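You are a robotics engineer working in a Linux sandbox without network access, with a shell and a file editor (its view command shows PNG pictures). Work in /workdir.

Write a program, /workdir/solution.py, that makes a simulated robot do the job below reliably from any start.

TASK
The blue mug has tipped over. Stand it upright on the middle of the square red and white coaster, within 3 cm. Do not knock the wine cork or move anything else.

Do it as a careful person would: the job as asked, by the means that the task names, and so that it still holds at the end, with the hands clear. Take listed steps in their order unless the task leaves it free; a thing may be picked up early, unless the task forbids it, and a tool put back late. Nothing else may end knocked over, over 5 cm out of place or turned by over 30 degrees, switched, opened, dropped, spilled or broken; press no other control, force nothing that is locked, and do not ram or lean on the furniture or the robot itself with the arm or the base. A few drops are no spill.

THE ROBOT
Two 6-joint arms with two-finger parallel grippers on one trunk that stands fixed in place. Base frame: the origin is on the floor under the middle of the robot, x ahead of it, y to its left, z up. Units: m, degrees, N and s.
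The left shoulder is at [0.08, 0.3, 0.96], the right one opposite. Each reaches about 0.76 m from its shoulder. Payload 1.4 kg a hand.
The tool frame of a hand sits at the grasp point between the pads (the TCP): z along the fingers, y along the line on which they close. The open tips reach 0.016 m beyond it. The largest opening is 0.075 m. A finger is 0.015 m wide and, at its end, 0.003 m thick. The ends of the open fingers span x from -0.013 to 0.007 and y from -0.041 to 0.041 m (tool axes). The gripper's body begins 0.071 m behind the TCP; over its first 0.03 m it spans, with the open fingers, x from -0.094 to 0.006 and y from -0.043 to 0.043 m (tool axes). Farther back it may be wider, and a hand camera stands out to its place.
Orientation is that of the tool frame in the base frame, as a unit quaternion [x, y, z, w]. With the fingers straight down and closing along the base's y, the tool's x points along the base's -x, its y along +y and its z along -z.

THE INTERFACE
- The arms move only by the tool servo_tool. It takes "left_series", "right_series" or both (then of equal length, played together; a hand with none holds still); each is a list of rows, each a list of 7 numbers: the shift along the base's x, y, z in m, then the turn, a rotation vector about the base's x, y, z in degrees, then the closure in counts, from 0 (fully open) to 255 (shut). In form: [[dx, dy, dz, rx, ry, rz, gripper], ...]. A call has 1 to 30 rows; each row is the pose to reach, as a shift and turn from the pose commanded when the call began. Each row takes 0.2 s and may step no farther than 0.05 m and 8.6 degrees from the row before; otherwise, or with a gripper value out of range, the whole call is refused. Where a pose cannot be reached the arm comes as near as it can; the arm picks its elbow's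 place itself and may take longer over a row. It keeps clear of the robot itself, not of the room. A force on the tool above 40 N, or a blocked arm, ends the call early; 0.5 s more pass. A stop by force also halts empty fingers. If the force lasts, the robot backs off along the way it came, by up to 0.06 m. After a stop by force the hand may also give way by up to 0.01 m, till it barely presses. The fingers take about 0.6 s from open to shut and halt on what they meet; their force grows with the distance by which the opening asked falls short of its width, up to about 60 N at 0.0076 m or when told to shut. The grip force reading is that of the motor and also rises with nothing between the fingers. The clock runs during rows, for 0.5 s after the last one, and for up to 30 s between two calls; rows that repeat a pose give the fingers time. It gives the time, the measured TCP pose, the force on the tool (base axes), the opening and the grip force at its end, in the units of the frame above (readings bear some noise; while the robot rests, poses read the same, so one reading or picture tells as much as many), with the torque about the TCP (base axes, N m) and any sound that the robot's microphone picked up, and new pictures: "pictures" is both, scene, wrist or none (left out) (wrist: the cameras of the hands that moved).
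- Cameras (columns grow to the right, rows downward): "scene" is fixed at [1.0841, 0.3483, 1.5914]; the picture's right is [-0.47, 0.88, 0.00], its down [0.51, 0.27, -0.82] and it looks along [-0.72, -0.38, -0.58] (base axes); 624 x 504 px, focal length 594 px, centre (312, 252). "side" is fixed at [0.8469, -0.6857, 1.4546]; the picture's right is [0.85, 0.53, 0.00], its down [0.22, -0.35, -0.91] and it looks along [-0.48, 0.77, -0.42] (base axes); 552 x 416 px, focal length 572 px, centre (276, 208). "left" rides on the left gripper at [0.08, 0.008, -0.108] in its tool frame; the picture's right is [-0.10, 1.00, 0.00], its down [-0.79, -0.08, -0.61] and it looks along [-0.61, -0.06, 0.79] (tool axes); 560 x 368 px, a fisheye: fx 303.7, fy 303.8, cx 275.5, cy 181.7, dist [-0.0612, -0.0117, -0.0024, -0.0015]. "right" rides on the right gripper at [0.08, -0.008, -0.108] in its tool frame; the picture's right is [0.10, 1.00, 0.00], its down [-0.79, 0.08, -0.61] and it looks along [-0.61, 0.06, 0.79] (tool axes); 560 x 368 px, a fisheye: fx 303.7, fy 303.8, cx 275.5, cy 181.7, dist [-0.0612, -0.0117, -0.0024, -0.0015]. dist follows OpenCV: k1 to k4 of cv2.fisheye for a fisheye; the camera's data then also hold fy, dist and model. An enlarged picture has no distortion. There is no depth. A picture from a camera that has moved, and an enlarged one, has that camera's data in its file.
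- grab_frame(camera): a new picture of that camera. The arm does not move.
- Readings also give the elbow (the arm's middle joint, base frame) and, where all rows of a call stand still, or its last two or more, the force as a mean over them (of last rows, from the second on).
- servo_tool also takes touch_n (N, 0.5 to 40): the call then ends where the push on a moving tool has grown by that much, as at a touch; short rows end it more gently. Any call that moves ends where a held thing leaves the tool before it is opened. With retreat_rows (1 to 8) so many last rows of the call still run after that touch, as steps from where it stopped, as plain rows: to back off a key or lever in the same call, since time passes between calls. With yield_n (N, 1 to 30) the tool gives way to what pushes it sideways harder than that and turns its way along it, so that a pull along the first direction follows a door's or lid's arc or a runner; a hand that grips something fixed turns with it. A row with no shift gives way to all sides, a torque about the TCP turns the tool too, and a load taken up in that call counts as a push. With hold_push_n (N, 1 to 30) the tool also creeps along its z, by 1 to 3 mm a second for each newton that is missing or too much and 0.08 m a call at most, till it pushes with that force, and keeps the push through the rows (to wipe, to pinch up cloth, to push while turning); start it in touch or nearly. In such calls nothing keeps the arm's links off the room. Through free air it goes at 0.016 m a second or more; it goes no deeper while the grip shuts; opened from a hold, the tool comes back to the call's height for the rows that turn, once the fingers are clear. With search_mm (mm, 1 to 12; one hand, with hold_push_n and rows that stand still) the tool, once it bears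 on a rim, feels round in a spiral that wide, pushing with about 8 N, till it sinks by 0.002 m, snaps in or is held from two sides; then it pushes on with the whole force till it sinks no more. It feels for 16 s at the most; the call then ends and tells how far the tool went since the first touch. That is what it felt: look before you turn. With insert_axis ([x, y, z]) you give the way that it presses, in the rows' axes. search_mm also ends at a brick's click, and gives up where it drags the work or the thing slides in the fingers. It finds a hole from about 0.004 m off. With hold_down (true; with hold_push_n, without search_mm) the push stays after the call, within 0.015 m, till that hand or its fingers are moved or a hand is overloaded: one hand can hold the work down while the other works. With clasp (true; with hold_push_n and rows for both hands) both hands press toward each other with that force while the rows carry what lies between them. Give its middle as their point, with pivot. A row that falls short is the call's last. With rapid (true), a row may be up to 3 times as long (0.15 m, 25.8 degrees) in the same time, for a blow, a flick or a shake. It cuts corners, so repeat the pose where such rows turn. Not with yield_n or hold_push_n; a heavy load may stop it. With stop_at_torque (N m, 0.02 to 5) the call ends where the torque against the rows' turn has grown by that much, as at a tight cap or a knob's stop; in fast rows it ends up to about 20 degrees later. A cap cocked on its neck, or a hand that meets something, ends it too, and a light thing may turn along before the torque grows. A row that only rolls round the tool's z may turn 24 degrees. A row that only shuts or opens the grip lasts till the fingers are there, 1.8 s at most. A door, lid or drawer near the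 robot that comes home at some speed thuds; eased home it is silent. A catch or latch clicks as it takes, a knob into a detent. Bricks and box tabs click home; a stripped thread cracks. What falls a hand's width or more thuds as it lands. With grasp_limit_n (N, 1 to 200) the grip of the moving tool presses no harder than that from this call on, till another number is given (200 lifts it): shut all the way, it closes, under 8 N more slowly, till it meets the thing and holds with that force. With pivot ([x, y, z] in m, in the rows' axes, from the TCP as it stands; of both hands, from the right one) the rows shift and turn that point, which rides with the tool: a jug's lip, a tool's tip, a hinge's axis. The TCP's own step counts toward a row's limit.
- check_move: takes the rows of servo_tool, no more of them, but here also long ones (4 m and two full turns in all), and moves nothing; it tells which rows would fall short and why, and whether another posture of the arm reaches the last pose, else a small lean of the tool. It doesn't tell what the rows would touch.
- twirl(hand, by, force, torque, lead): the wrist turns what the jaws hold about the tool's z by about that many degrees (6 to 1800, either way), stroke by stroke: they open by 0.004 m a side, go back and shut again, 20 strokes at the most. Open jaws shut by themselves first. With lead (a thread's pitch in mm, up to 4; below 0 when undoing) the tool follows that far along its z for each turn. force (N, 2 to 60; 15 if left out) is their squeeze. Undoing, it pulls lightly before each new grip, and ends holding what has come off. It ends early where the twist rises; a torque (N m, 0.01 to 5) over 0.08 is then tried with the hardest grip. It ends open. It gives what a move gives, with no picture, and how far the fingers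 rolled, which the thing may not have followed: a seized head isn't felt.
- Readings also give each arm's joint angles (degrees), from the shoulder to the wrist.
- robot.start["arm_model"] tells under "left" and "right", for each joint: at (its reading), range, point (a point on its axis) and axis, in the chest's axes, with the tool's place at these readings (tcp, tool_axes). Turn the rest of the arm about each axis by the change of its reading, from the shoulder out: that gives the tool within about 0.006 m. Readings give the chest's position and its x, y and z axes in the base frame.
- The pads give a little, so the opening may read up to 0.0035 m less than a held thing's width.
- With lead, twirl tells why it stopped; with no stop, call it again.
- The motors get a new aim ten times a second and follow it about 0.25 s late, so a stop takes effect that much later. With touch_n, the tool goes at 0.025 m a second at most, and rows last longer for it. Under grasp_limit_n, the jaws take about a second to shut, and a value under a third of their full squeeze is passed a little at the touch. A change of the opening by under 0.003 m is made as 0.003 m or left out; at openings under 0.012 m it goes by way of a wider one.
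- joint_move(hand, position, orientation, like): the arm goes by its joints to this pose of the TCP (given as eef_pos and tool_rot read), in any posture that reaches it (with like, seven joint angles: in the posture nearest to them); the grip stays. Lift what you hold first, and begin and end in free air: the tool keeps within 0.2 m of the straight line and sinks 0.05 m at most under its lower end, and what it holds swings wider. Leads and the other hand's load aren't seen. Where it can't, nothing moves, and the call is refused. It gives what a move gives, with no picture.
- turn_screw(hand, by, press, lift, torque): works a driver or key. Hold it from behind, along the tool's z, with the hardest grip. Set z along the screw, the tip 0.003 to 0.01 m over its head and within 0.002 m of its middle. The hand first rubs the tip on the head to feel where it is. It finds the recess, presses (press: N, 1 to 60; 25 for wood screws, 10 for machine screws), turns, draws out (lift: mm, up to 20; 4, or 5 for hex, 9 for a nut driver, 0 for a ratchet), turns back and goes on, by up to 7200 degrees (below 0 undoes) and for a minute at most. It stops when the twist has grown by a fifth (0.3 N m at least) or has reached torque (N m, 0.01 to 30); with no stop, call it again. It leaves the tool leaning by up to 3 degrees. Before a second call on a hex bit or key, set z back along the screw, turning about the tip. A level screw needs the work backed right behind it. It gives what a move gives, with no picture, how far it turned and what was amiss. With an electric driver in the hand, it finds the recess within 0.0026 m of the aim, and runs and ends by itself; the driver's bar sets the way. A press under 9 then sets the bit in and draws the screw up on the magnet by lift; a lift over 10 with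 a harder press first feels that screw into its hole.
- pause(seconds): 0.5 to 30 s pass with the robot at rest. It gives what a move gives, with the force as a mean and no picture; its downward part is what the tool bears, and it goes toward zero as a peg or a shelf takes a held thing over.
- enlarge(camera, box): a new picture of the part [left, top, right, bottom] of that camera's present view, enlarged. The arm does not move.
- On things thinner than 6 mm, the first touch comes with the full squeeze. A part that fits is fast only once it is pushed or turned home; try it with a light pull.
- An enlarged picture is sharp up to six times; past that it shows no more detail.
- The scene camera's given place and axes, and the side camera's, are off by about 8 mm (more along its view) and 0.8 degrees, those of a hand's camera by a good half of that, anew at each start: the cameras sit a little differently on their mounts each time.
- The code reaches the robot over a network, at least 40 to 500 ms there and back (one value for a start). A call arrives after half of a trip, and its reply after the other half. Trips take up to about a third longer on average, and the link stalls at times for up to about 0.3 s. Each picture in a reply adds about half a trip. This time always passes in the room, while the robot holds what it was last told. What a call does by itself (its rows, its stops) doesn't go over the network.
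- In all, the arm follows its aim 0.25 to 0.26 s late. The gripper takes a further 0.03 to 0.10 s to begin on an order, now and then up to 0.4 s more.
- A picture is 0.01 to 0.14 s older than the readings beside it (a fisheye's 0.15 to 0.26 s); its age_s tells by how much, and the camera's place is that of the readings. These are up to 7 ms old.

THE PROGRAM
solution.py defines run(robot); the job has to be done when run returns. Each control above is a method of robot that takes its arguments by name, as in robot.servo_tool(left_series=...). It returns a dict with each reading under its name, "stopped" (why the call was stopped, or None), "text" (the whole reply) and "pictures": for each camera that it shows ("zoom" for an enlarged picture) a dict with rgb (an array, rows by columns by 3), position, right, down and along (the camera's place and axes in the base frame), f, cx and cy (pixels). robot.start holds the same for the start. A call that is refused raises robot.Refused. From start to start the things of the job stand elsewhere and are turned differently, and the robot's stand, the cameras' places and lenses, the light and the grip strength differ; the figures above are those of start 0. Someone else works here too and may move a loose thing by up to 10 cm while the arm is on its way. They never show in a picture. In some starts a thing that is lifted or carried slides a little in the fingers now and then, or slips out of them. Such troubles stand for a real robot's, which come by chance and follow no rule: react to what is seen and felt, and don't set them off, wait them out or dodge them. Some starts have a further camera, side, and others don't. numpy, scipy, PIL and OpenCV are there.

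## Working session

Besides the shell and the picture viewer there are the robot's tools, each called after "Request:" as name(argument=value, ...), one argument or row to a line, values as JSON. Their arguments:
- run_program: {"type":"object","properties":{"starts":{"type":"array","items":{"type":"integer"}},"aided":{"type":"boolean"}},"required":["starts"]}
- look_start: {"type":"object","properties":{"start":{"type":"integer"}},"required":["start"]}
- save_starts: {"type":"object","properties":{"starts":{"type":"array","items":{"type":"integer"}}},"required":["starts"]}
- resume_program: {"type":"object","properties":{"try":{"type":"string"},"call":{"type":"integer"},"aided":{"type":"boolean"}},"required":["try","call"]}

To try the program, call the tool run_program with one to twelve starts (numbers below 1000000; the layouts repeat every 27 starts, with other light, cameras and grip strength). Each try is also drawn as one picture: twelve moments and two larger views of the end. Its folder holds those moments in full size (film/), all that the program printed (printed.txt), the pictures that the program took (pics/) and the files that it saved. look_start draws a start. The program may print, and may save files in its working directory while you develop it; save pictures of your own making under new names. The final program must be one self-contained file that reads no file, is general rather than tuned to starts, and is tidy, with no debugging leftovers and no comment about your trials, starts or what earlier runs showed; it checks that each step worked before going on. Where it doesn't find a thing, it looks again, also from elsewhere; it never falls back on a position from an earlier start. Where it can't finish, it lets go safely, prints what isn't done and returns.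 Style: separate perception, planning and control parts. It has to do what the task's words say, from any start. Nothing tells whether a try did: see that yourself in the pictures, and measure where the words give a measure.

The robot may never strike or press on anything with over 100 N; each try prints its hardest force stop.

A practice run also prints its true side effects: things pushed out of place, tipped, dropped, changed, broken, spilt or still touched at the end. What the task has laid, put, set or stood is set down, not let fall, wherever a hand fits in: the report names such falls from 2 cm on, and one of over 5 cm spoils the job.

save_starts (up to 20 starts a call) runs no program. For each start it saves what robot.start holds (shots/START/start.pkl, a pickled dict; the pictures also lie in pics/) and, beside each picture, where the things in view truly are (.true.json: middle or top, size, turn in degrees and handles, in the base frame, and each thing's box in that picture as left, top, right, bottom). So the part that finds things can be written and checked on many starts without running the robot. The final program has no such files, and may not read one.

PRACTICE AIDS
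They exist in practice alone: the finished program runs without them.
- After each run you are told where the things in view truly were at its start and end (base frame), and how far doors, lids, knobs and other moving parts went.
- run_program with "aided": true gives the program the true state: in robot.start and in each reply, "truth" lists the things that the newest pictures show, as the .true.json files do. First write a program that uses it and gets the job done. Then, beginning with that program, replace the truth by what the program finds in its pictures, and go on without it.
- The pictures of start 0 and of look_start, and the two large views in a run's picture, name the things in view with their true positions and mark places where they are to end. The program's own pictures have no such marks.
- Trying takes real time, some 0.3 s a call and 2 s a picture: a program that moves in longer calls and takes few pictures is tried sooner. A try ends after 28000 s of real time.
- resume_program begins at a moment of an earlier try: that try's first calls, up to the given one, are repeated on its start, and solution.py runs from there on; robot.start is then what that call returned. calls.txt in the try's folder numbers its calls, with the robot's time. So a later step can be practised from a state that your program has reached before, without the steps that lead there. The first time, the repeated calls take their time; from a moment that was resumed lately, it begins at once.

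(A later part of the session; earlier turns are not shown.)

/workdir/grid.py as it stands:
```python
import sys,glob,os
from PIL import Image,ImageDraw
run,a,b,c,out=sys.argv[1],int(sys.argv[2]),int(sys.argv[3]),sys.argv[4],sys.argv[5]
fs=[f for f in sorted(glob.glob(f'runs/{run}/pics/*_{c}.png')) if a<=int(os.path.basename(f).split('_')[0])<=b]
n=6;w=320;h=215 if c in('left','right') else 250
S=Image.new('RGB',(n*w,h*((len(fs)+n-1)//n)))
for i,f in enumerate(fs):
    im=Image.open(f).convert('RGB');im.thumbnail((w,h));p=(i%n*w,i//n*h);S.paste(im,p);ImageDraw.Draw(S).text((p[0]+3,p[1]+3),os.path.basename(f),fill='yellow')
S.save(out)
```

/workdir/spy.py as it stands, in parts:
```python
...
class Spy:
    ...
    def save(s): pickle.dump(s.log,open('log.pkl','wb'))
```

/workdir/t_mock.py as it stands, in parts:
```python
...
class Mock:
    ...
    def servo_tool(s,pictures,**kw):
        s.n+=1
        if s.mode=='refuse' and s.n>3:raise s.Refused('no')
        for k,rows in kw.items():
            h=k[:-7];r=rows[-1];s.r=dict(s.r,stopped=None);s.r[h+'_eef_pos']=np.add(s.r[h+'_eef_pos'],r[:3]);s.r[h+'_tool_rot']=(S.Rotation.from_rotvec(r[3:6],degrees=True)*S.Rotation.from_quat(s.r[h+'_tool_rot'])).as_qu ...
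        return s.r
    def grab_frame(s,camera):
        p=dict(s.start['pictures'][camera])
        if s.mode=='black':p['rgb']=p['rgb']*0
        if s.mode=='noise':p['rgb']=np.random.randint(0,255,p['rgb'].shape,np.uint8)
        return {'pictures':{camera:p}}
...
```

```bash
cd /workdir && cat > crops.py <<'EOF'
import sys,glob,os
from PIL import Image,ImageDraw
# crops.py out cam box n run:a:b ...
out,c,box,n=sys.argv[1],sys.argv[2],tuple(map(int,sys.argv[3].split(','))),int(sys.argv[4])
w=1920//n;h=int(w*(box[3]-box[1])/(box[2]-box[0]))
rows=[]
for spec in sys.argv[5:]:
    run,a,b=spec.split(':')
    fs=[f for f in sorted(glob.glob(f'runs/{run}/pics/*_{c}.png')) if int(a)<=int(os.path.basename(f).split('_')[0])<=int(b)]
    rows+=[fs[i:i+n] for i in range(0,len(fs),n)]
S=Image.new('RGB',(n*w,h*len(rows)))
for j,r in enumerate(rows):
    for i,f in enumerate(r):
        im=Image.open(f).convert('RGB').crop(box).resize((w,h),Image.LANCZOS)
        ImageDraw.Draw(im).text((3,3),f.split('/')[1]+' '+os.path.basename(f),fill='yellow');S.paste(im,(i*w,j*h))
S.save(out)
EOF
python3 crops.py /tmp/a.png side 100,230,400,416 6 018_start2819:20:100 018_start2711:20:75 018_start2792:20:75; cat trace_run.py
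```

```text
"""diagnostics round the built program (aided runs only)"""
from spy import *
import importlib,io,contextlib
import built as S
def run(robot,hide_side=False,keep=False,fake=None,drop=None):
    robot=Spy(robot,keep=keep,hide_side=hide_side);log=open('trace.txt','w');J=S.Job
    def P(*a): print(*a,file=log,flush=True)
    mm=lambda v:(np.asarray(v)*1000).round().astype(int).tolist()
    def state(job):
        T=true_mug(robot.T['mug']);s='t%.0f #%d true %s h%d tilt%d'%(robot.log[-1][3].get('time',0),robot.n,mm(T[:2,3]),S.mug_height(T)*1000,np.degrees(S.mug_tilt(T)))
        if job.layout is not None:
            M=job.layout.mug;s+=' err %s %s cerr %s'%(mm(S.mug_middle(M)-S.mug_middle(T)),np.degrees(S.to_rotvec(T[:3,:3].T@M[:3,:3])).round().astype(int).tolist(),mm(job.layout.coaster-robot.T['coaster']['centre'][:2]))
        if job.arm is not None:
            a=job.arm;s+=' bias %s open %.1f/%.0fN'%((a.bias*[1e3,1e3,1e3,57,57,57]).round().astype(int).tolist(),a.opening*1000,a.reply[a.hand+'_gripper_force'])
            b,r=a.kin.balls(a.q,a.opening);tp=true_posts(robot.T,o);s+=' room %d/%d'%(S.room(b,r,tp)*1000,S.room(S.apply(T,S.MUG_BALLS[:,:3]),S.MUG_BALLS[:,3],tp)*1000)
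            if job.grip is not None:s+=' depth %d'%(S.pinch_depth(job.grip)*1000)
        return s
    o=np.array(robot.T['wooden board']['centre'][:2])-[0.57,-0.37]
    stats={}
    def wrap(name):
        f=getattr(J,name)
        def g(self,*a):
            r=f(self,*a);stats[name]=stats.get(name,0)+1
            v='views' if isinstance(r,list) else r
            P(name,v,state(self))
            if name=='survey' and r:P('    steady',list(self.eyes.steady),'corks',[mm(c[:2]) for c in self.layout.corks],'true',mm(robot.T['wine cork']['centre'][:2]),'bottles',[mm(c[:2]-np.array(true_posts(robot.T,o)[0][:2])) for c in self.layout.bottles[::2]])
            if name in('reach','pick_up','convey') and not r:print('  ',name,'failed',state(self).split(' err')[0])
            return r
        setattr(J,name,g)
    for n in('survey','sight','reach','track','pick_up','convey','carry','set_down','let_go'):wrap(n)
    if fake:   # the first survey reports a thing somewhere else: as if it were moved just after it
        sv=S.Eyes.survey;done=[];rng=np.random.default_rng(int(robot.T['coaster']['centre'][0]*1e3))
        def survey(self):
            L=sv(self)
            if not done:
                done.append(1);what=fake if fake!='any' else ['mug','coaster','cork'][rng.integers(3)]
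                a=rng.uniform(*((1.6,4.7) if what=='mug' else (-1.5,1.5)));d=rng.uniform(.02,.1)*np.array([np.cos(a),np.sin(a),0]);print('   fake',what,mm(d))
                if what=='mug':L.mug=S.shifted(L.mug,d)
                if what=='coaster':L.coaster=L.coaster+d[:2]
                if what=='cork':L.corks=[(x+d[0],y+d[1],r,t) for x,y,r,t in L.corks]
            return L
        S.Eyes.survey=survey
    if drop:   # the grip goes slack once, somewhere in the first carry
        rng=np.random.default_rng(500+int(robot.T['coaster']['centre'][1]*1e3)+drop[2]);left=[int(rng.integers(drop[0],drop[1]+1))];cv=J.convey;on=[0];raw=robot.r
        def convey(self,w):
            on[0]=1
            try:return cv(self,w)
            finally:on[0]=0
        J.convey=convey
        class Slack:
            def __getattr__(s,n):return getattr(raw,n)
            def servo_tool(s,**kw):
                if on[0]:
                    left[0]-=1
                    if left[0]==0:
                        k=[k for k in kw if k.endswith('series')][0];rows=[list(r) for r in kw[k]];i=int(rng.integers(max(len(rows)-3,1)))
                        for r in rows[i:i+int(rng.integers(2,4))]:r[6]=185
                        kw[k]=rows+[rows[-1][:6]+[255]];print('   slack at call',robot.n+1,'row',i,'of',len(rows),'tilt',robot.T['mug']['tilt'])
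                return raw.servo_tool(**kw)
        robot.r=Slack()
    pp=S.plan_pinch
    def plan(k,l):
        p=pp(k,l);P('pinch',p and (p.hand,bool(p.reaches_goal),mm(p.grip[:3,3]),'lean',np.degrees(np.arccos(-p.grip[2,2])).round()));return p
    S.plan_pinch=plan
    try:S.run(robot)
    finally:
        robot.save();T=true_mug(robot.T['mug']);c=np.array(robot.T['coaster']['centre'][:2])
        print('RESULT axis',mm(T[:2,3]-c),'worst',mm(S.off_centre(T,c)),'tilt',robot.T['mug']['tilt'],'surveys',stats.get('survey'))
```

View /tmp/a.png

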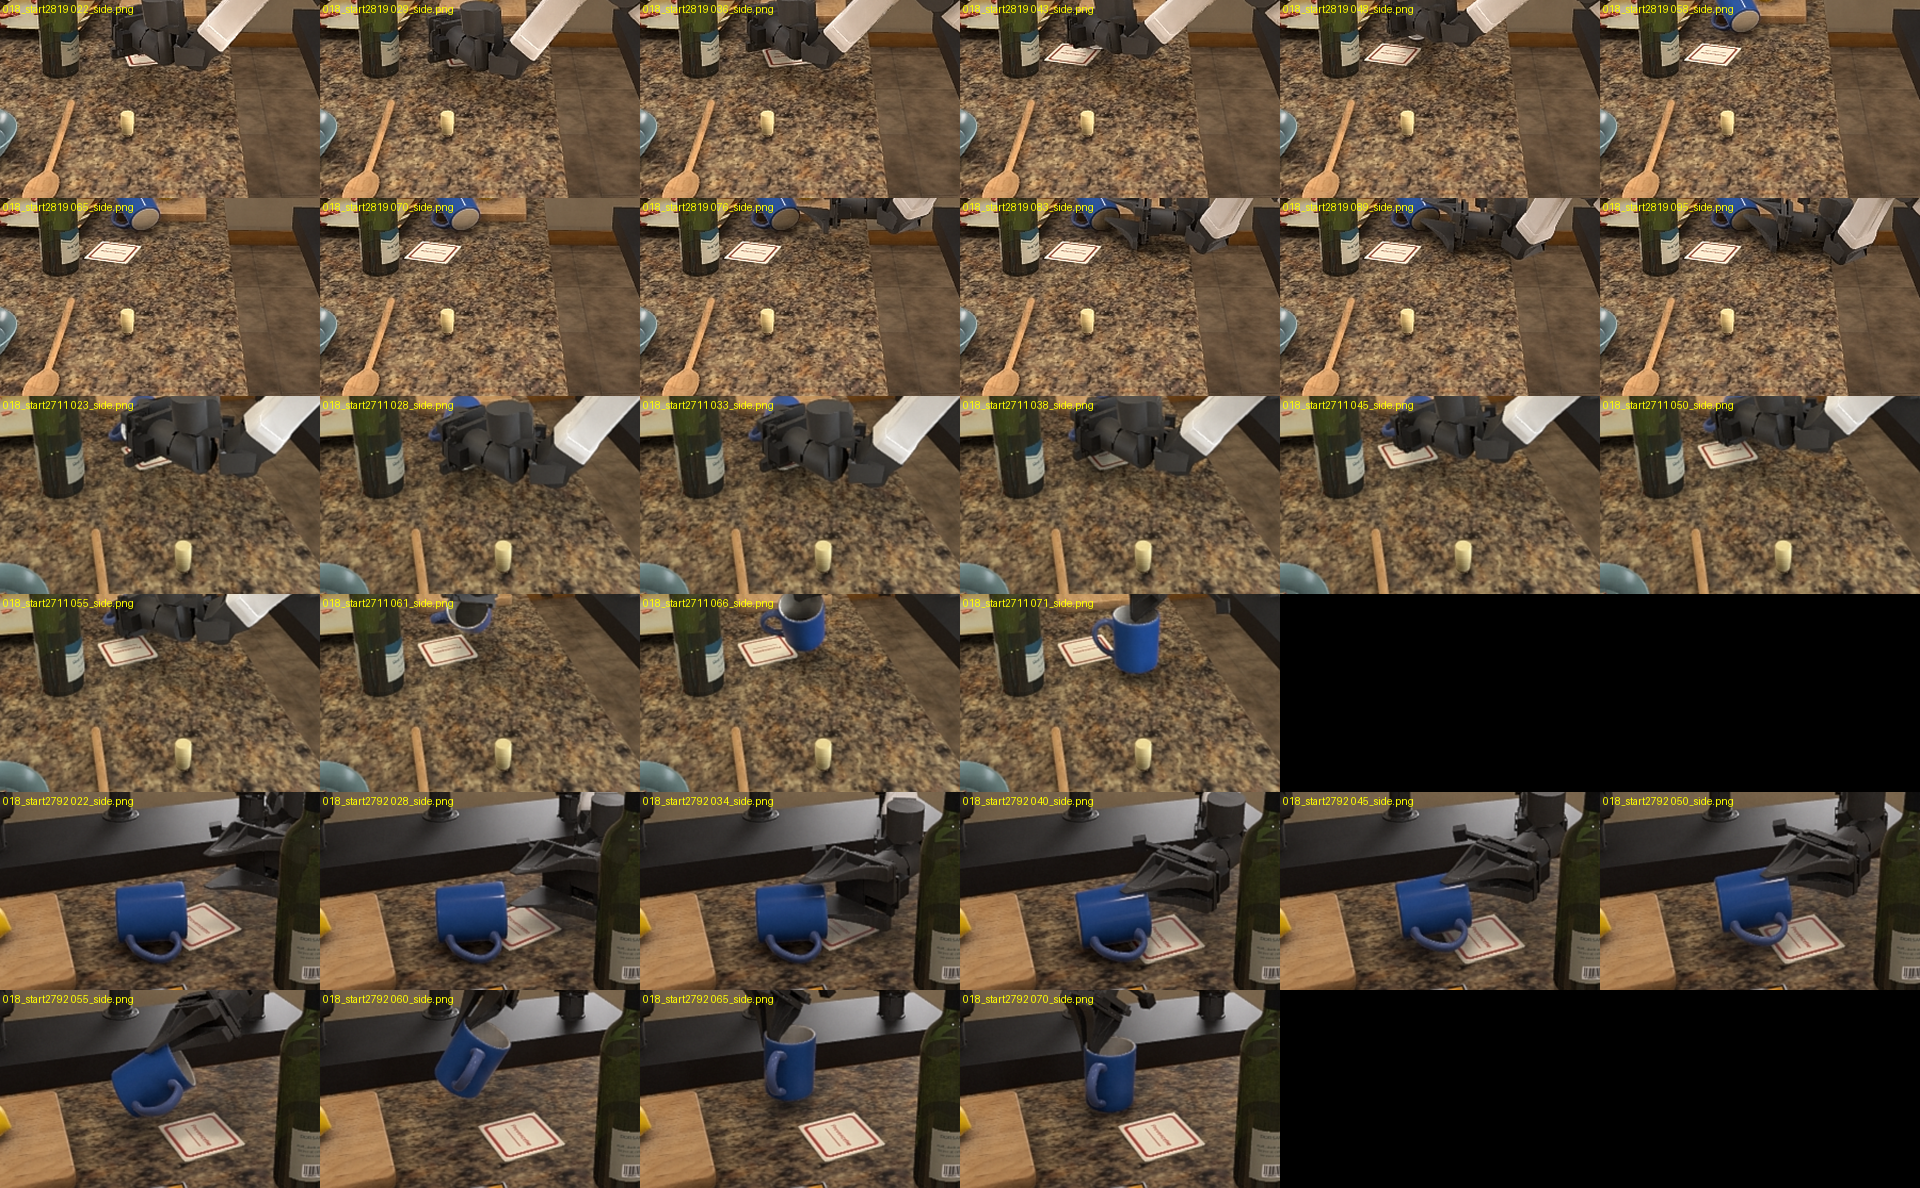

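```bash
cd /workdir && python3 grid.py 018_start2819 0 280 left /tmp/a.png; cat spy.py; sed -n '/^# Perception/,/^# Planning/p' solution.py
```

```text
from dev import *
class Spy:
    """wraps the robot and logs the truth at every call"""
    def __init__(s,robot,keep=False,hide_side=False):
        s.r=robot;s.start=robot.start;s.Refused=robot.Refused;s.T={};s.log=[];s.n=0;s.shut=-9;s.keep=keep;s.note(robot.start,'start',{})
        if hide_side: s.start=dict(robot.start,pictures={k:v for k,v in robot.start['pictures'].items() if k!='side'})
    def note(s,r,name,kw):
        for t in r.get('truth',[]):
            if t['name'] in('mug','coaster','wine cork','red wine bottle','lemon','wooden spoon'):
                o=s.T.get(t['name'])
                if o and np.linalg.norm(np.array(o['centre'])-t['centre'])>0.004 and (t['name']!='mug' or s.open>0.02 and min(r.get('left_opening',1),r.get('right_opening',1))>0.02 and s.n>s.shut+5):
                    print('   !! MOVED',t['name'],o['centre'],o['yaw'],o['tilt'],'->',t['centre'],t['yaw'],t['tilt'],'call',s.n,'tcp',r.get('left_eef_pos'))
            s.T[t['name']]=t
        s.open=min(r['left_opening'],r['right_opening']) if 'left_opening' in r and 'right_opening' in r else getattr(s,'open',1)
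        if s.open<0.02:s.shut=s.n
        if r.get('stopped'):print('   !! STOPPED call',s.n,r['stopped'],'|',[l for l in r['text'].split('\n') if 'sound' in l or 'heard' in l])
        s.log.append((s.n,name,kw,{k:v for k,v in r.items() if k!='text' and (s.keep or k!='pictures')},dict(s.T)))
    def __getattr__(s,name):
        def f(**kw):
            r=getattr(s.r,name)(**kw);s.n+=1;s.note(r,name,kw);return r
        return f
    def save(s): pickle.dump(s.log,open('log.pkl','wb'))
# Perception
# ======================================================================

GRANITE = np.array([1.0, 0.8, 0.6])
BLUE = 0.13
MAP_CORNER, MAP_SIZE, MAP_STEP = np.array([0.28, -0.40]), np.array([0.64, 1.06]), 0.004

# How far a pose may be off before it is fitted: three shifts and three turns.
AT_REST = np.array([0.02, 0.02, 0.002, 0.03, 0.03, 0.3])
KNOWN = np.repeat([0.001, 0.01], 3)
IN_HAND = np.repeat([0.012, 0.1], 3)
HAND_READING = np.repeat([0.008, 0.035], 3)


def counter_grid(step=MAP_STEP, z=COUNTER):
    """Points on the part of the counter that the arms work on."""
    xy = MAP_CORNER + np.moveaxis(np.indices(np.round(MAP_SIZE / step).astype(int)), 0, -1) * step
    return np.dstack([xy, np.full(xy.shape[:2], z)])


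def ramp(value, low, high):
    return np.clip((np.nan_to_num(value, nan=low) - low) / (high - low), 0, 1)


def blueness(red, green, blue):
    return (blue - np.maximum(red, green)) / (blue + 0.15)


def yellowness(red, green, blue):
    """Below zero for the granite's browns and greys, above for cork and green glass."""
    return np.log(green / red) - 0.55 * np.log(blue / green)


class View:
    """A white-balanced picture with the pose of its camera (x right, y down, z along).

    It takes over the balance and the pose correction of the view that it is like.
    """
    WIDEST = np.radians(66)

    def __init__(self, picture, like=None):
        rgb = picture["rgb"].astype(np.float32) + 2
        self.focal = np.array([picture["f"], picture.get("fy", picture["f"])])
        self.centre = np.array([picture["cx"], picture["cy"]]) - 0.5
        self.dist = picture["dist"] if picture.get("model") == "fisheye" else None
        self.read = pose(frame(picture["along"], picture["right"]), picture["position"])
        self.pose = self.read if like is None else like.pose @ np.linalg.inv(like.read) @ self.read
        self.gain = self.white_balance(rgb) if like is None else like.gain
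        self.rgb = rgb * self.gain
        self.blueness = blueness(*cv2.split(self.rgb))

    def white_balance(self, rgb):
        """The gains that give the granite its usual colour."""
        colours = self.sample(rgb, counter_grid()[40:110, 50:220]).reshape(-1, 3)
        brown = colours[(colours[:, 0] > 1.08 * colours[:, 1]) & (colours[:, 1] > 1.12 * colours[:, 2])]
        return np.float32(GRANITE / np.median(brown, axis=0) if len(brown) > 200 else np.full(3, 1 / 120))

    @property
    def eye(self):
        return self.pose[:3, 3]

    def bend(self, angle):
        return angle * np.polyval([*self.dist[::-1], 1], angle * angle)

    def project(self, points):
        """Pixels of points; far outside the picture for those behind the camera."""
        local = (points - self.eye) @ self.pose[:3, :3]
        off_axis = np.hypot(local[..., 0], local[..., 1]) + 1e-9
        angle = np.arctan2(off_axis, local[..., 2])
        out = np.tan(angle) if self.dist is None else self.bend(angle)
        pixels = self.centre + self.focal * local[..., :2] * (out / off_axis)[..., None]
        return np.where((angle < self.WIDEST)[..., None], pixels, -1e4)

    def rays(self, pixels):
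        flat = (pixels - self.centre) / self.focal
        out = np.linalg.norm(flat, axis=-1, keepdims=True) + 1e-9
        angles = np.linspace(0, self.WIDEST, 200)
        angle = np.arctan(out) if self.dist is None else np.interp(out, self.bend(angles), angles)
        return np.concatenate([flat / out * np.sin(angle), np.cos(angle)], -1) @ self.pose[:3, :3].T

    def on_level(self, pixels, z):
        """Where the rays of pixels meet a level plane."""
        rays = self.rays(pixels)
        return self.eye + rays * ((z - self.eye[2]) / np.minimum(rays[..., 2], -1e-3))[..., None]

    def sample(self, layer, points):
        """A layer's values at points; NaN outside the picture."""
        pixels = self.project(points).astype(np.float32).reshape(-1, 2)
        rows = np.resize(pixels, (len(pixels) // 1000 + 1, 1000, 2))
        values = cv2.remap(layer, rows, None, cv2.INTER_LINEAR, borderValue=[np.nan] * 3)
        channels = layer.shape[2:]
        return values.reshape(-1, *channels)[:len(pixels)].reshape(points.shape[:-1] + channels)


# ---- Bringing the views into one frame by the counter's speckle ----

def speckle(view):
    """The counter's pattern as seen from straight above."""
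    light = np.log(view.sample(view.rgb.sum(2), counter_grid(MAP_STEP / 2) - [MAP_STEP / 4, MAP_STEP / 4, 0]))
    light = cv2.resize(light, None, fx=0.5, fy=0.5, interpolation=cv2.INTER_AREA)
    detail = np.nan_to_num(cv2.GaussianBlur(light, (0, 0), 0.7) - cv2.GaussianBlur(light, (0, 0), 2.5))
    return detail / np.sqrt(cv2.GaussianBlur(detail ** 2, (0, 0), 4.0) + 0.03 ** 2)


def match_speckle(view, other, reach):
    """Pairs of pixels at which two views show the same spot of the counter."""
    half, reach, grid = 8, int(reach / MAP_STEP), counter_grid()
    A, B = speckle(view), np.pad(speckle(other), reach)
    here, there = [], []
    for i in range(half, A.shape[0] - half, half):
        for j in range(half, A.shape[1] - half, half):
            patch = A[i - half:i + half + 1, j - half:j + half + 1]
            if patch.std() > 0.6:
                area = B[i - half:i + half + 2 * reach + 1, j - half:j + half + 2 * reach + 1]
                scores = cv2.matchTemplate(area, patch, cv2.TM_CCORR) / np.sum(patch ** 2)
                _, best, _, (dj, di) = cv2.minMaxLoc(scores)
                if best > 0.5 and 0 < min(di, dj) and max(di, dj) < 2 * reach:
                    peak = np.maximum(scores[di - 1:di + 2, dj - 1:dj + 2] - best / 2, 0)
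                    fraction = np.array([peak.sum(1), peak.sum(0)]) @ [-1, 0, 1] / peak.sum()
                    shift = np.array([di, dj]) - reach + fraction
                    here.append(grid[i, j])
                    there.append(grid[i, j] + np.append(shift, 0) * MAP_STEP)
    return view.project(np.reshape(here, (-1, 3))), other.project(np.reshape(there, (-1, 3)))


def swing_into_place(view, others):
    """Turn a view about its camera so that most of the speckle agrees with the other views."""
    pairs = [(other, *match_speckle(view, other, 0.10)) for other in others]
    rays = np.vstack([view.rays(here) for _, here, _ in pairs])
    aims = np.vstack([unit(other.on_level(there, COUNTER) - view.eye) for other, _, there in pairs])
    agreed, rng = np.zeros(len(rays), bool), np.random.default_rng(0)
    for _ in range(300 if len(rays) >= 10 else 0):
        pick = rng.choice(len(rays), 3, replace=False)
        swing = best_turn(rays[pick], aims[pick])
        close = np.linalg.norm(rays @ swing.T - aims, axis=1) < 0.02
        if np.trace(swing) > 1 + 2 * np.cos(np.radians(14)) and close.sum() > agreed.sum():
            agreed = close
    if agreed.sum() >= 10:
        view.pose = pose(best_turn(rays[agreed], aims[agreed]) @ view.pose[:3, :3], view.eye)


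def adjust(views, reach):
    """Move the views, within their doubt, until they agree; gives each one's count of matches."""
    pairs = [(a, b, *match_speckle(a, b, reach)) for a, b in combinations(views, 2)]
    doubt = np.concatenate([np.repeat([0.008, 0.012 if view.dist is None else 0.05], 3) for view in views])

    def misses(changes):
        for view, change in zip(views, changes.reshape(-1, 6)):
            view.pose = nudged(view.read, change)
        return [np.clip(b.project(a.on_level(here, COUNTER)) - there, -50, 50) for a, b, here, there in pairs]

    def errors(changes):
        miss = np.vstack(misses(changes))
        return np.r_[(miss / np.sqrt(1 + np.sum(miss ** 2, 1, keepdims=True) / 4)).ravel(), changes / doubt]

    start = np.concatenate([change_between(view.read, view.pose) for view in views])
    left_over = misses(least_squares(errors, start, x_scale=doubt, max_nfev=30).x)
    return [sum(np.sum(np.linalg.norm(miss, axis=1) < 1.5)
                for miss, pair in zip(left_over, pairs) if view in pair[:2]) for view in views]


def register(views):
    """Correct the poses of views by name; gives those that could be brought to agree."""
    every = list(views.values())
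    for i in range(1, len(every)):
        swing_into_place(every[i], every[:i])
    for reach in (0.04, 0.02, 0.012):
        matches = adjust(every, reach)
    return {name: view for (name, view), count in zip(views.items(), matches) if count >= 25}


def bare_counter(views):
    """For each map point, the share of a mug's footprint where two views see the counter itself."""
    agreement = [cv2.GaussianBlur(a * b, (0, 0), 3.5) for a, b in combinations(map(speckle, views), 2)]
    return cv2.blur(np.float32(np.max(agreement, axis=0) > 0.4), (25, 25))


# ---- The mug ----

def beside_body(points, eyes):
    """Whether points of the mug's frame are seen clear of its body."""
    sight = unit((eyes - points) * [1, 1, 0])
    return np.abs(np.cross(sight, points)[..., 2]) > MUG_RADIUS + 0.004


def mug_outline(eye):
    """Points on the border of the blue, and the ways out of it, for an eye in the mug's frame."""
    bearing = np.arctan2(eye[1], eye[0])
    half = np.arccos(min(MUG_RADIUS / np.hypot(eye[0], eye[1]), 1.0))
    heights = np.tile(np.linspace(0.012, 0.088, 14), 2)[:, None]
    flank = radial(bearing + half * np.repeat([-1, 1], 14))
    arc = radial(bearing + half * np.linspace(-0.9, 0.9, 18))

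    wall = flank * (MUG_RADIUS - MUG_TAPER * (MUG_HEIGHT - heights)) + heights * UP
    rim = arc * (MUG_RADIUS - 0.0007) + (MUG_HEIGHT - 0.0008) * UP
    rim_out = unit(np.cross(np.cross(arc, UP), eye - rim))

    foot = arc * FOOT_RADIUS + FOOT_ROUNDING * UP
    foot_out = unit(np.cross(np.cross(UP, arc), eye - foot))
    bulge = np.hypot(foot_out[:, 2], np.maximum(np.sum(foot_out * arc, 1), 0))
    foot = foot + foot_out * FOOT_ROUNDING * bulge[:, None]

    loop = HANDLE_LINE[1:-1]
    loop_out = unit(np.cross(HANDLE_LINE[2:] - HANDLE_LINE[:-2], eye - loop))
    loop, loop_out = np.vstack([loop, loop]), np.vstack([loop_out, -loop_out])
    loop = loop + loop_out * np.linalg.norm(loop_out * HANDLE_HALF_WIDTHS, axis=1, keepdims=True)
    clear = beside_body(loop, eye)
    return np.vstack([wall, rim, foot, loop[clear]]), np.vstack([flank, rim_out, foot_out, loop_out[clear]])


def measure_outline(view, mug, reach):
    """Outline points, their ways out, how far out the blue truly ends, and the noise of that."""
    points, outs = mug_outline(apply(np.linalg.inv(mug), view.eye[None])[0])
    points, outs = apply(mug, points), outs @ mug[:3, :3].T
    pixel = np.linalg.norm(points.mean(0) - view.eye) / view.focal[0]
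    steps = np.linspace(-1, 1, 61) * (reach + 2 * pixel)
    blue = view.sample(view.blueness, points[:, None] + steps[:, None] * outs[:, None]) - BLUE
    inner, outer = blue[:, :-1], blue[:, 1:]
    ends = np.where((inner > 0) & (outer <= 0),
                    steps[:-1] + (steps[1] - steps[0]) * inner / np.maximum(inner - outer, 1e-6), np.inf)
    ends = ends[np.arange(len(ends)), np.abs(ends).argmin(1)]
    seen = np.isfinite(ends)
    return points[seen], outs[seen], ends[seen], np.hypot(0.6 * pixel, 0.0006)


def fit_mug(guess, doubt, views, own=None):
    """The mug's pose that fits its outlines best. The working hand's own view is moved to fit too."""
    middle, weights = pose(guess[:3, :3], mug_middle(guess)), 1 / np.r_[doubt, HAND_READING] ** 2
    to_foot = pose(np.eye(3), -UP * MUG_HEIGHT / 2)
    camera = own.pose if own else None
    change = np.zeros(12)
    for reach in (0.024, 0.018, 0.012, 0.008, 0.005, 0.004, 0.003, 0.003):
        normal, pull = np.diag(weights), -weights * change
        now = nudged(middle, change[:6])
        for view in views + [own] if own else views:
            points, outs, ends, noise = measure_outline(view, now @ to_foot, reach)
            by_mug, by_camera = (np.hstack([outs, np.cross(points - origin, outs)])
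                                 for origin in (now[:3, 3], view.eye))
            J = np.hstack([by_mug, -by_camera * (view is own)])
            trust = 0.25 / noise ** 2 / (1 + (ends / (0.4 * reach + noise)) ** 2) ** 2
            normal, pull = normal + (J.T * trust) @ J, pull + (J.T * trust) @ ends
        change += np.linalg.solve(normal, pull)
        if own:
            own.pose = nudged(camera, change[6:])
    return nudged(middle, change[:6]) @ to_foot


def mug_evidence(view, mugs):
    """How much of each supposed mug a view bears out, and how much of it lies in the picture.

    Both count in side views of the mug. The wall and the handle must be blue,
    the mouth pale and the foot neither.
    """
    wall = np.vstack([circle(MUG_RADIUS - 0.001, z, 16) for z in np.linspace(0.009, 0.086, 5)])
    disc = np.vstack([circle(0.026, 0, 8), circle(0.01, 0, 2)])
    body, loop = np.vstack([wall, disc + UP * MUG_HEIGHT, disc]), HANDLE_LINE[1:-1]
    faces = np.vstack([unit(wall * [1, 1, 0]) * np.pi / len(wall), [UP * 0.04] * 10, [-UP * 0.04] * 10])
    paleness = np.repeat([0, 1, -0.5, 0], [len(wall), 10, 10, len(loop)])
    eyes = apply(np.linalg.inv(mugs), view.eye[None])
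    share = np.hstack([np.maximum(np.sum(unit(eyes - body) * faces, -1), 0), 0.025 * beside_body(loop, eyes)])
    red, green, blue = np.moveaxis(view.sample(view.rgb, apply(mugs, np.vstack([body, loop]))), -1, 0)
    is_blue = np.tanh((blueness(red, green, blue) - BLUE) / 0.08)
    is_pale = np.tanh((blue / red - 0.66) / 0.08)
    fits = np.where(paleness == 0, is_blue, np.where(is_blue > 0, -1, paleness * is_pale))
    return np.nansum(share * fits, 1), np.sum(share * np.isfinite(red), 1)


def support(views, mugs):
    """The evidence of all views; one in which the mug is hidden counts as none."""
    return sum(np.maximum(mug_evidence(view, np.asarray(mugs))[0], 0) for view in views)


def shows_mug(view, mug):
    evidence, in_picture = np.ravel(mug_evidence(view, mug[None]))
    return in_picture > 0.12 and evidence > 0.55 * in_picture


def resting_mugs():
    """The ways in which the mug can rest, with its middle over the origin."""
    lying = [turn(0, MUG_TAPER - np.pi / 2) @ turn(2, roll) for roll in (HANDLE_DROOP, np.pi - HANDLE_DROOP)]
    R = np.concatenate([turn(2, np.radians(np.arange(0, 360, step))) @ rest
                        for rest, step in zip(lying + [np.eye(3), turn(0, np.pi)], (15, 15, 30, 30))])
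    return at_height(pose(R, -R[:, :, 2] * MUG_HEIGHT / 2), 0.0)


def blue_spots(views):
    """Places on the counter where some view shows a patch of the mug's blue."""
    spots = []
    for view in views:
        _, _, stats, middles = cv2.connectedComponentsWithStats(np.uint8(view.blueness > 1.6 * BLUE))
        for pixels, spot in zip(stats[1:, cv2.CC_STAT_AREA], view.on_level(middles[1:], COUNTER + 0.045)):
            area = pixels * (np.linalg.norm(spot - view.eye) / view.focal[0]) ** 2
            on_map = np.all(np.abs(spot[:2] - MAP_CORNER - MAP_SIZE / 2) < MAP_SIZE / 2)
            if 0.0008 < area < 0.02 and on_map and all(np.linalg.norm(spot - s) > 0.025 for s in spots):
                spots.append(spot)
    return [spot * [1, 1, 0] for spot in spots]


def find_mug(views):
    """The resting mug's pose, or None."""
    offsets = np.vstack([circle(0, 0, 1), circle(0.012, 0, 6), circle(0.024, 0, 12)])
    resting, fitted = resting_mugs(), []
    for spot in blue_spots(views):
        mugs = shifted(resting[:, None], spot + offsets)
        scores = support(views, mugs.reshape(-1, 4, 4)).reshape(mugs.shape[:2])
        for i in np.argsort(-scores.max(1))[:5]:
            fitted.append(fit_mug(mugs[i, scores[i].argmax()], AT_REST, views))
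    scores = support(views, fitted) if fitted else [0]
    return fitted[np.argmax(scores)] if max(scores) > 0.5 else None


def find_held_mug(guess, views, own):
    """The held mug's pose, also if it has slid down the fingers, and the hand's view moved to fit."""
    fits = []
    for slide in (0.0, 0.018):
        moved = copy(own)
        mug = fit_mug(shifted(guess, -slide * guess[:3, 2]), IN_HAND, views, moved)
        fits.append((support(views + [moved], [mug])[0] - 3 * slide, mug, moved))
    return max(fits, key=lambda fit: fit[0])[1:]


# ---- The coaster and what stands in the way ----

def find_coaster(views):
    """The coaster's middle, by its red ring on white as seen from above, or None."""
    step = 0.002
    grid = counter_grid(step, COUNTER + COASTER_THICKNESS)
    reds = whites = 0
    for view in views:
        red, green, blue = np.moveaxis(view.sample(view.rgb, grid), -1, 0)
        reds = reds + ramp((red + blue / 2 - 1.5 * green) / (red + 0.3), 0.08, 0.3)
        whites = whites + ramp(np.minimum(green, blue / 0.85), 0.9, 1.4)
    offsets = np.moveaxis(np.mgrid[-36:37, -36:37], 0, -1) * step
    scores = 0
    for yaw in np.radians(np.arange(0, 90, 5)):
        local = np.abs(offsets @ turn(2, yaw)[:2, :2])
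        from_edge = local.max(-1) - COASTER_SIDE / 2
        from_ring = np.abs(np.linalg.norm(np.maximum(local - 0.029, 0), axis=-1) - 0.0095)
        ring, beside = from_ring < 0.0025, (from_ring > 0.004) & (from_ring < 0.008)
        card, outside = beside & (from_edge < 0), (from_edge > 0.002) & (from_edge < 0.008)
        red, white = (np.maximum(cv2.filter2D(layer, -1, np.float32(a / a.sum() - b / b.sum())), 0)
                      for layer, a, b in ((reds, ring, beside), (whites, card, outside)))
        scores = np.maximum(scores, np.sqrt(red * white))
    best = np.unravel_index(scores.argmax(), scores.shape)
    return grid[best][:2] if scores[best] > 0.5 else None


def find_uprights(views, colour, radius, levels, top, least):
    """The likeliest places at which a round thing of this colour stands out; each view scores up to 1."""
    grid, scores = counter_grid(), 0
    across, beyond = (radius - 0.006) * np.linspace(-1, 1, 5), radius + 0.008
    for view in views:
        layer = cv2.GaussianBlur(colour(*cv2.split(view.rgb)), (0, 0), 0.7)
        away = unit((grid - view.eye) * [1, 1, 0])
        aside = np.cross(away, UP)
        body, *around = (
            np.nan_to_num(view.sample(layer, np.array(
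                [grid + aside * side + away * depth + UP * z for side in sides for z in heights]))).mean(0)
            for sides, heights, depth in ((across, levels, 0), ([-beyond], levels, 0), ([beyond], levels, 0),
                                          (across, [-0.004], -beyond), (across, [top + 0.004], beyond)))
        scores = scores + np.maximum(body - np.max(around, axis=0), 0)
    window = np.ones((2 * int(2 * beyond / MAP_STEP) + 1,) * 2)
    peaks = (scores >= cv2.dilate(scores, window)) & (scores > max(0.75 * scores.max(), least))
    return grid[peaks][:, :2]


def find_corks(views):
    """The cork, and whatever looks as much like it, as posts (x, y, radius, top)."""
    def cream(red, green, blue):
        return ramp(-np.abs(yellowness(red, green, blue) - 0.08), -0.11, -0.04) * ramp(green, 0.4, 0.65)

    places = find_uprights(views, cream, CORK_RADIUS, (0.008, 0.019, 0.03), CORK_HEIGHT, 1.2)
    return [(x, y, CORK_RADIUS, COUNTER + CORK_HEIGHT) for x, y in places]


def find_bottles(views):
    """The wine bottle as posts (x, y, radius, top)."""
    def olive(red, green, blue):
        return ramp(yellowness(red, green, blue), -0.02, 0.06) * ramp(-green, -1.1, -0.8)

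    places = find_uprights(views, olive, BOTTLE_RADIUS, np.linspace(0.015, 0.19, 6), BOTTLE_HEIGHT, 0.95)
    return [(x, y, radius, COUNTER + top) for x, y in places
            for radius, top in ((BOTTLE_RADIUS, BOTTLE_SHOULDER), (BOTTLE_NECK, BOTTLE_HEIGHT))]


@dataclass
class Layout:
    """What has been seen on the counter."""
    mug: np.ndarray
    coaster: np.ndarray
    corks: list
    bottles: list
    bare: np.ndarray

    @property
    def posts(self):
        return self.corks + self.bottles

    @property
    def front(self):
        """The x of the counter's front edge."""
        profile = np.percentile(self.bare, 85, axis=1)
        return MAP_CORNER[0] + MAP_STEP * np.argmax(profile > 0.6)

    def bareness(self, points):
        cells = ((points[..., :2] - MAP_CORNER) / MAP_STEP).astype(int)
        cells = np.clip(cells, 0, np.array(self.bare.shape) - 1)
        return self.bare[cells[..., 0], cells[..., 1]]

    def refresh_mug(self, views):
        """Take note of a resting mug that is no longer where it was; True if so."""
        seen = find_mug(views)
        if seen is None or np.subtract(*support(views, [seen, self.mug])) < 0.15:
            return False
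        shift = np.linalg.norm(mug_middle(seen) - mug_middle(self.mug))
        moved = shift > 0.008 or seen[:3, 2] @ self.mug[:3, 2] < 0.98
        if moved:
            self.mug = seen
        return moved

    def refresh_coaster(self, views):
        """Take note of a moved coaster; True if it has moved."""
        seen = find_coaster(views)
        moved = seen is not None and np.linalg.norm(seen - self.coaster) > 0.008
        if moved:
            self.coaster = seen
        return moved

    def refresh_corks(self, views):
        """Take note of corks in new places; gives them."""
        news = [seen for seen in find_corks(views)
                if all(np.linalg.norm(np.subtract(seen, known)) > 0.025 for known in self.corks)]
        self.corks += news
        return news


class Eyes:
    """The robot's cameras, with the corrections that the latest survey gave them."""

    def __init__(self, robot):
        self.robot = robot
        self.fixed = [name for name in robot.start["pictures"] if name not in HANDS]
        self.known, self.steady = {}, []

    def first_glance(self):
        """Roughly where the start's pictures show the mug and the coaster."""
        views = [View(self.robot.start["pictures"][name]) for name in self.fixed]
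        mug = find_mug(views)
        places = [None if mug is None else mug_middle(mug)[:2], find_coaster(views)]
        return [place for place in places if place is not None]

    def picture(self, camera):
        return self.robot.grab_frame(camera=camera)["pictures"][camera]

    def survey(self):
        """The layout as all cameras show it, or None if the mug or the coaster isn't seen."""
        self.known = {name: View(self.picture(name)) for name in (*self.fixed, *HANDS)}
        self.steady = register(self.known)
        views = list(self.steady.values())
        if len(views) < 2:
            return None
        mug, coaster = find_mug(views), find_coaster(views)
        if mug is None or coaster is None:
            return None
        return Layout(mug, coaster, find_corks(views), find_bottles(views), bare_counter(views))

    def watch(self, working):
        """New views of the cameras that have kept still since the survey."""
        return [View(self.picture(name), self.known[name]) for name in self.steady if name != working]

    def own_view(self, arm):
        """A new view of the working hand's camera, placed where the hand is thought to be."""
        view = View(self.picture(arm.hand), self.known[arm.hand])
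        view.pose = arm.tool @ np.linalg.inv(arm.reading) @ view.read
        return view


# ======================================================================
# Planning
```

View /tmp/a.png

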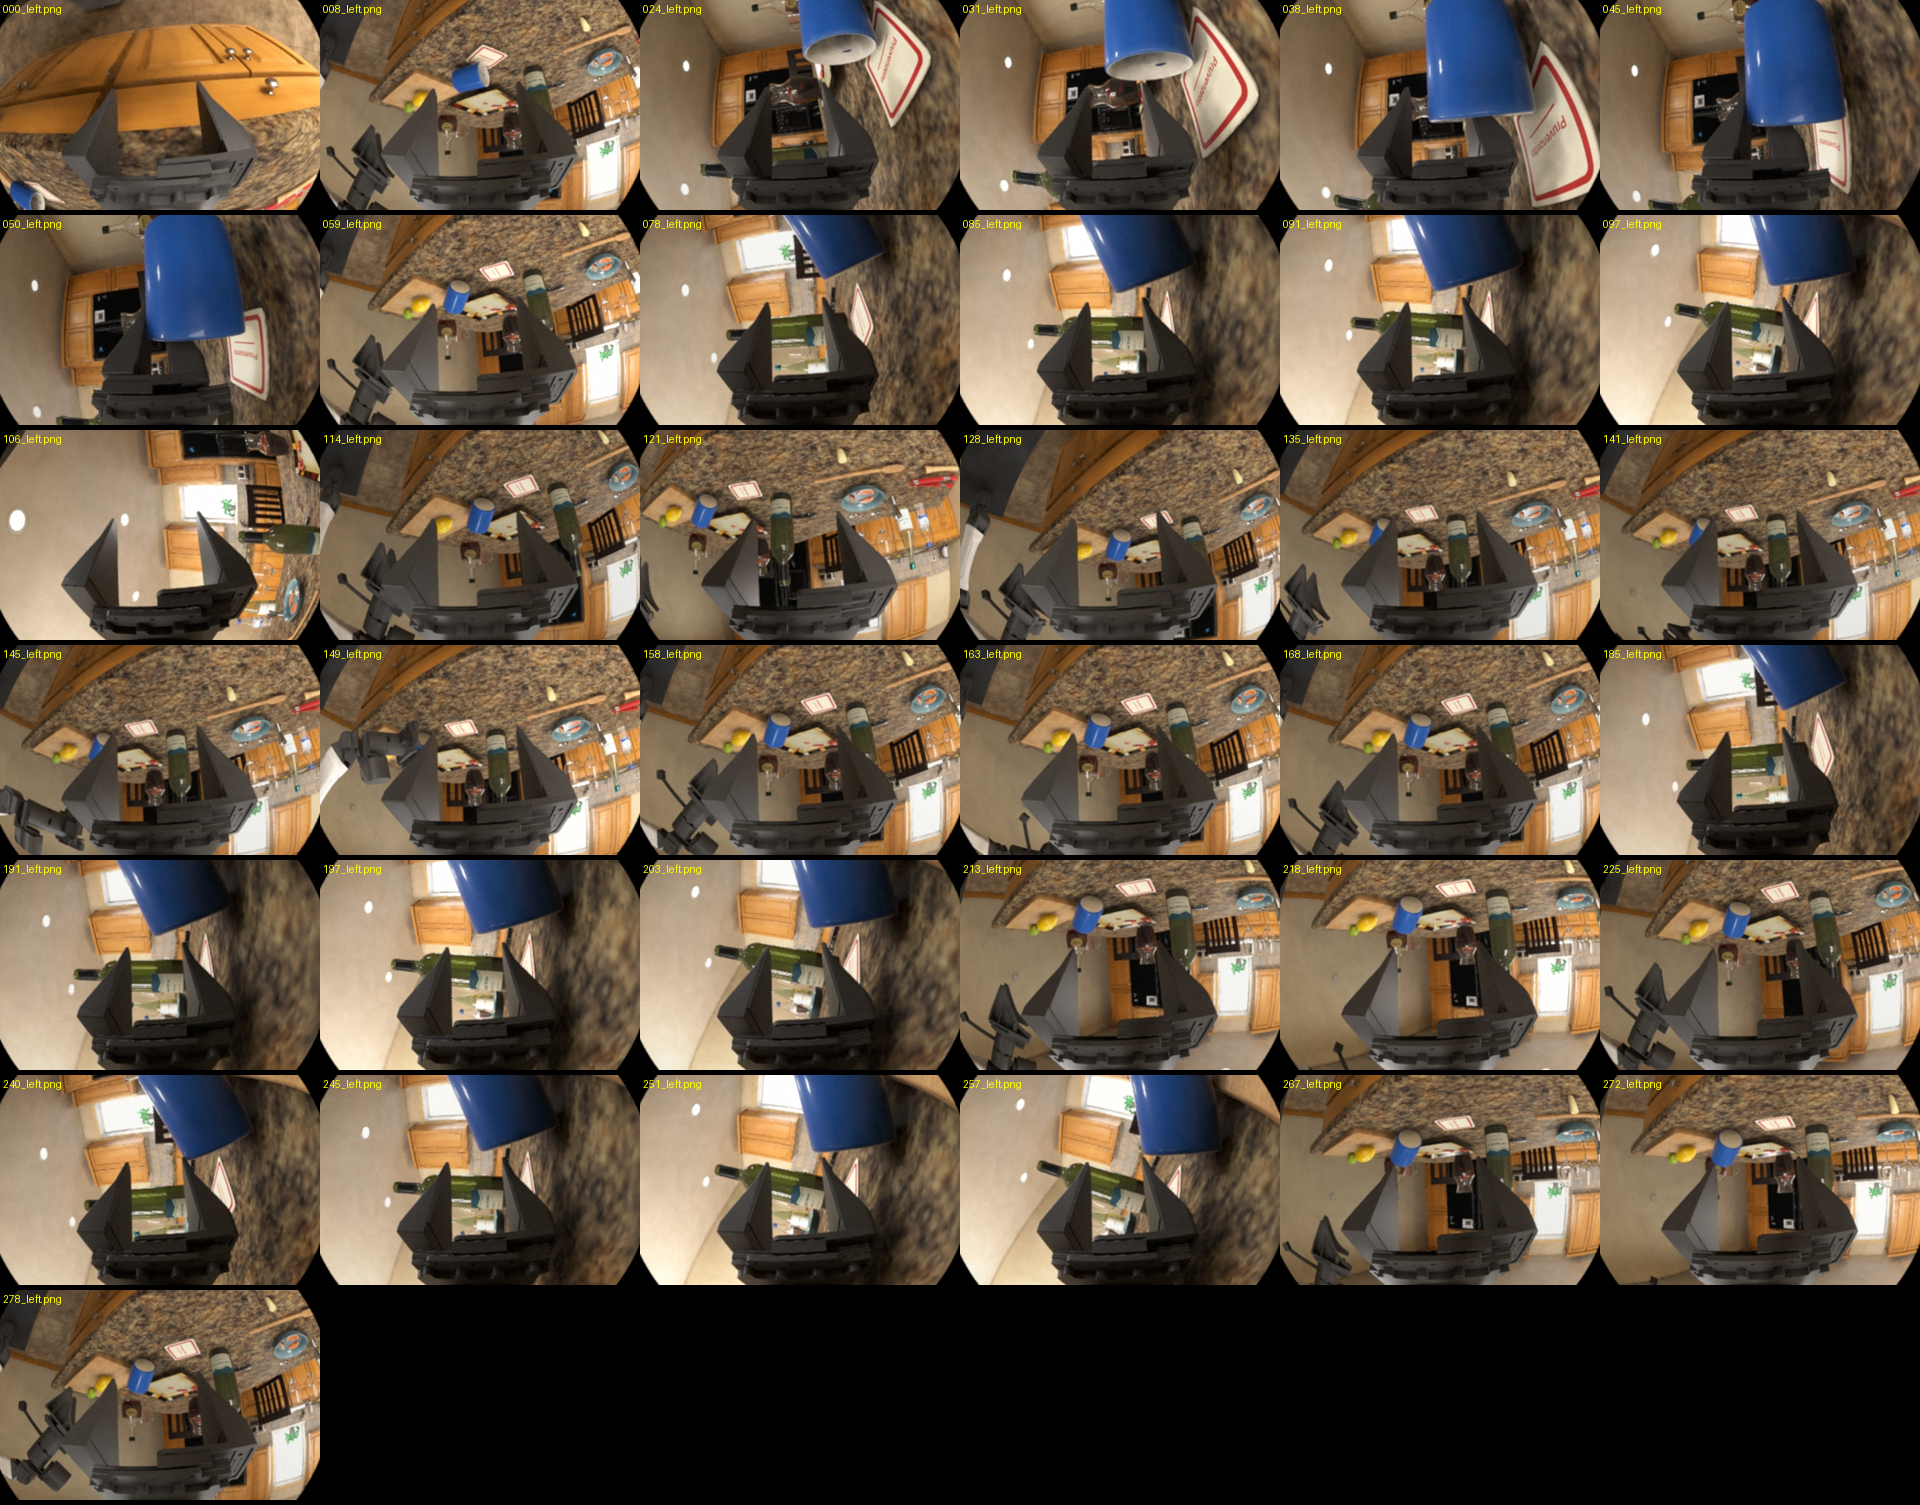

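```bash
cd /workdir && cat dev.py | head -50; cat > exp_common.py <<'EOF'
import numpy as np
def show(robot,tag,r=None):
    T={}
    for cam in ('side','scene','right','left'):
        g=robot.grab_frame(camera=cam)
        for t in g.get('truth',[]):T.setdefault(t['name'],t)
    s=tag
    for n in('mug','coaster'):
        if n in T:s+=f" | {n} {np.round(np.array(T[n]['centre'])*1000,1).tolist()} yaw {T[n]['yaw']} tilt {T[n]['tilt']}"
    if r:s+=f" | tcp {np.round(np.array(r['left_eef_pos'])*1000).tolist()} F {np.round(r['left_contact_force']).tolist()} o {r['left_opening']} g {r['left_gripper_force']} {r['stopped'] or ''}"
    print(s)
    return T
EOF
cat > solution.py <<'EOF'
import sys; sys.path.insert(0,'/workdir')
from exp_common import *
def run(robot):
    T=show(robot,'before',robot.servo_tool(left_series=[[0,0,0,0,0,0,92]],pictures='none'));print(T['mug'])
    for c in (150,190,210,225,235,245,255):
        show(robot,f'close {c}',robot.servo_tool(left_series=[[0,0,0,0,0,0,c]]*3,pictures='none'))
    for i in range(4):
        show(robot,'lift',robot.servo_tool(left_series=[[0,0,0.01,0,0,0,255]],pictures='none'))
EOF
sed -n 26,47p runs/018_start2819/calls.txt | tr '\n' ';'
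```

```text
"""development helpers"""
import json,glob,pickle,sys,os
import numpy as np
np.set_printoptions(precision=4,suppress=True,linewidth=170)
def load(parts):
    g={}
    import types
    m=types.ModuleType('sol');sys.modules['sol']=m
    for f in sorted(glob.glob('/workdir/parts/*.py')):
        if os.path.basename(f)[0] in parts: exec(compile(open(f).read(),f,'exec'),m.__dict__)
    return m
def truth(s):
    T={}
    for f in glob.glob(f'/workdir/shots/{s}/pics/*.true.json'):
        for t in json.load(open(f))['things']: T[t['name']]=t
    return T
def start(s): return pickle.load(open(f'/workdir/shots/{s}/start.pkl','rb'))
def true_mug(t):
    from scipy.optimize import least_squares
    from scipy.spatial.transform import Rotation as Rot
    c=np.array(t['centre']);h=np.array(t['handles'][0])-c;best=None
    def res(e):
        R=Rot.from_euler('ZYX',e).as_matrix()
        return np.r_[(R@[0.0538,0,0.008]-h)/0.0007,(np.degrees(np.arccos(np.clip(R[2,2],-1,1)))-t['tilt'])/0.4,np.degrees(e[0]-np.radians(t['yaw']))/0.4,(np.abs(R[2])@[0.116,0.078,0.095]-t['foot_top_z'][1]+t['foot_top_z'][0])/0.001]
    p=-np.arcsin(np.clip(h[2]/0.0544,-1,1))
    for r in(1,-1):
        o=least_squares(res,[np.radians(t['yaw']),p*.9,r*np.radians(max(t['tilt'],1))*.9])
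        if best is None or o.cost<best.cost:best=o
    R=Rot.from_euler('ZYX',best.x).as_matrix();T=np.eye(4);T[:3,:3]=R;T[:3,3]=c-R@[0.019,0,0.0475];return T
def true_posts(T,o=None):
    if o is None:o=np.array(T['wooden board']['centre'][:2])-[0.57,-0.37]
    c=T['wine cork']['centre']
    return [(0.754+o[0],0.07+o[1],0.038,1.12),(0.754+o[0],0.07+o[1],0.016,1.2),(c[0],c[1],0.011,0.938)]
def run_pics(folder):
    """[(number, camera, picture)] of a run"""
    import cv2
    out=[]
    for f in sorted(glob.glob(folder+'/pics/*.png')):
        n,cam=os.path.basename(f)[:-4].split('_',1);p=json.load(open(f[:-4]+'.json'));p['rgb']=cv2.imread(f)[...,::-1];out.append((int(n),cam,p))
    return out
def first_survey(folder,hide=()):
    P=[p for p in run_pics(folder) if p[0]>0][:4]
    return {c:p for n,c,p in P if c not in hide}
26 39.2 s grab_frame;27 40.2 s grab_frame;28 42.4 s servo_tool;29 43.5 s servo_tool;30 43.8 s grab_frame;31 44.3 s grab_frame;32 44.9 s grab_frame;33 45.8 s grab_frame;34 47.6 s servo_tool;35 49.5 s servo_tool;36 49.8 s grab_frame;37 50.3 s grab_frame;38 50.8 s grab_frame;39 51.3 s grab_frame;40 53.0 s servo_tool;41 53.3 s grab_frame;42 53.8 s grab_frame;43 54.3 s grab_frame;44 54.9 s grab_frame;45 57.6 s servo_tool;46 59.3 s servo_tool;47 61.0 s servo_tool;
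```

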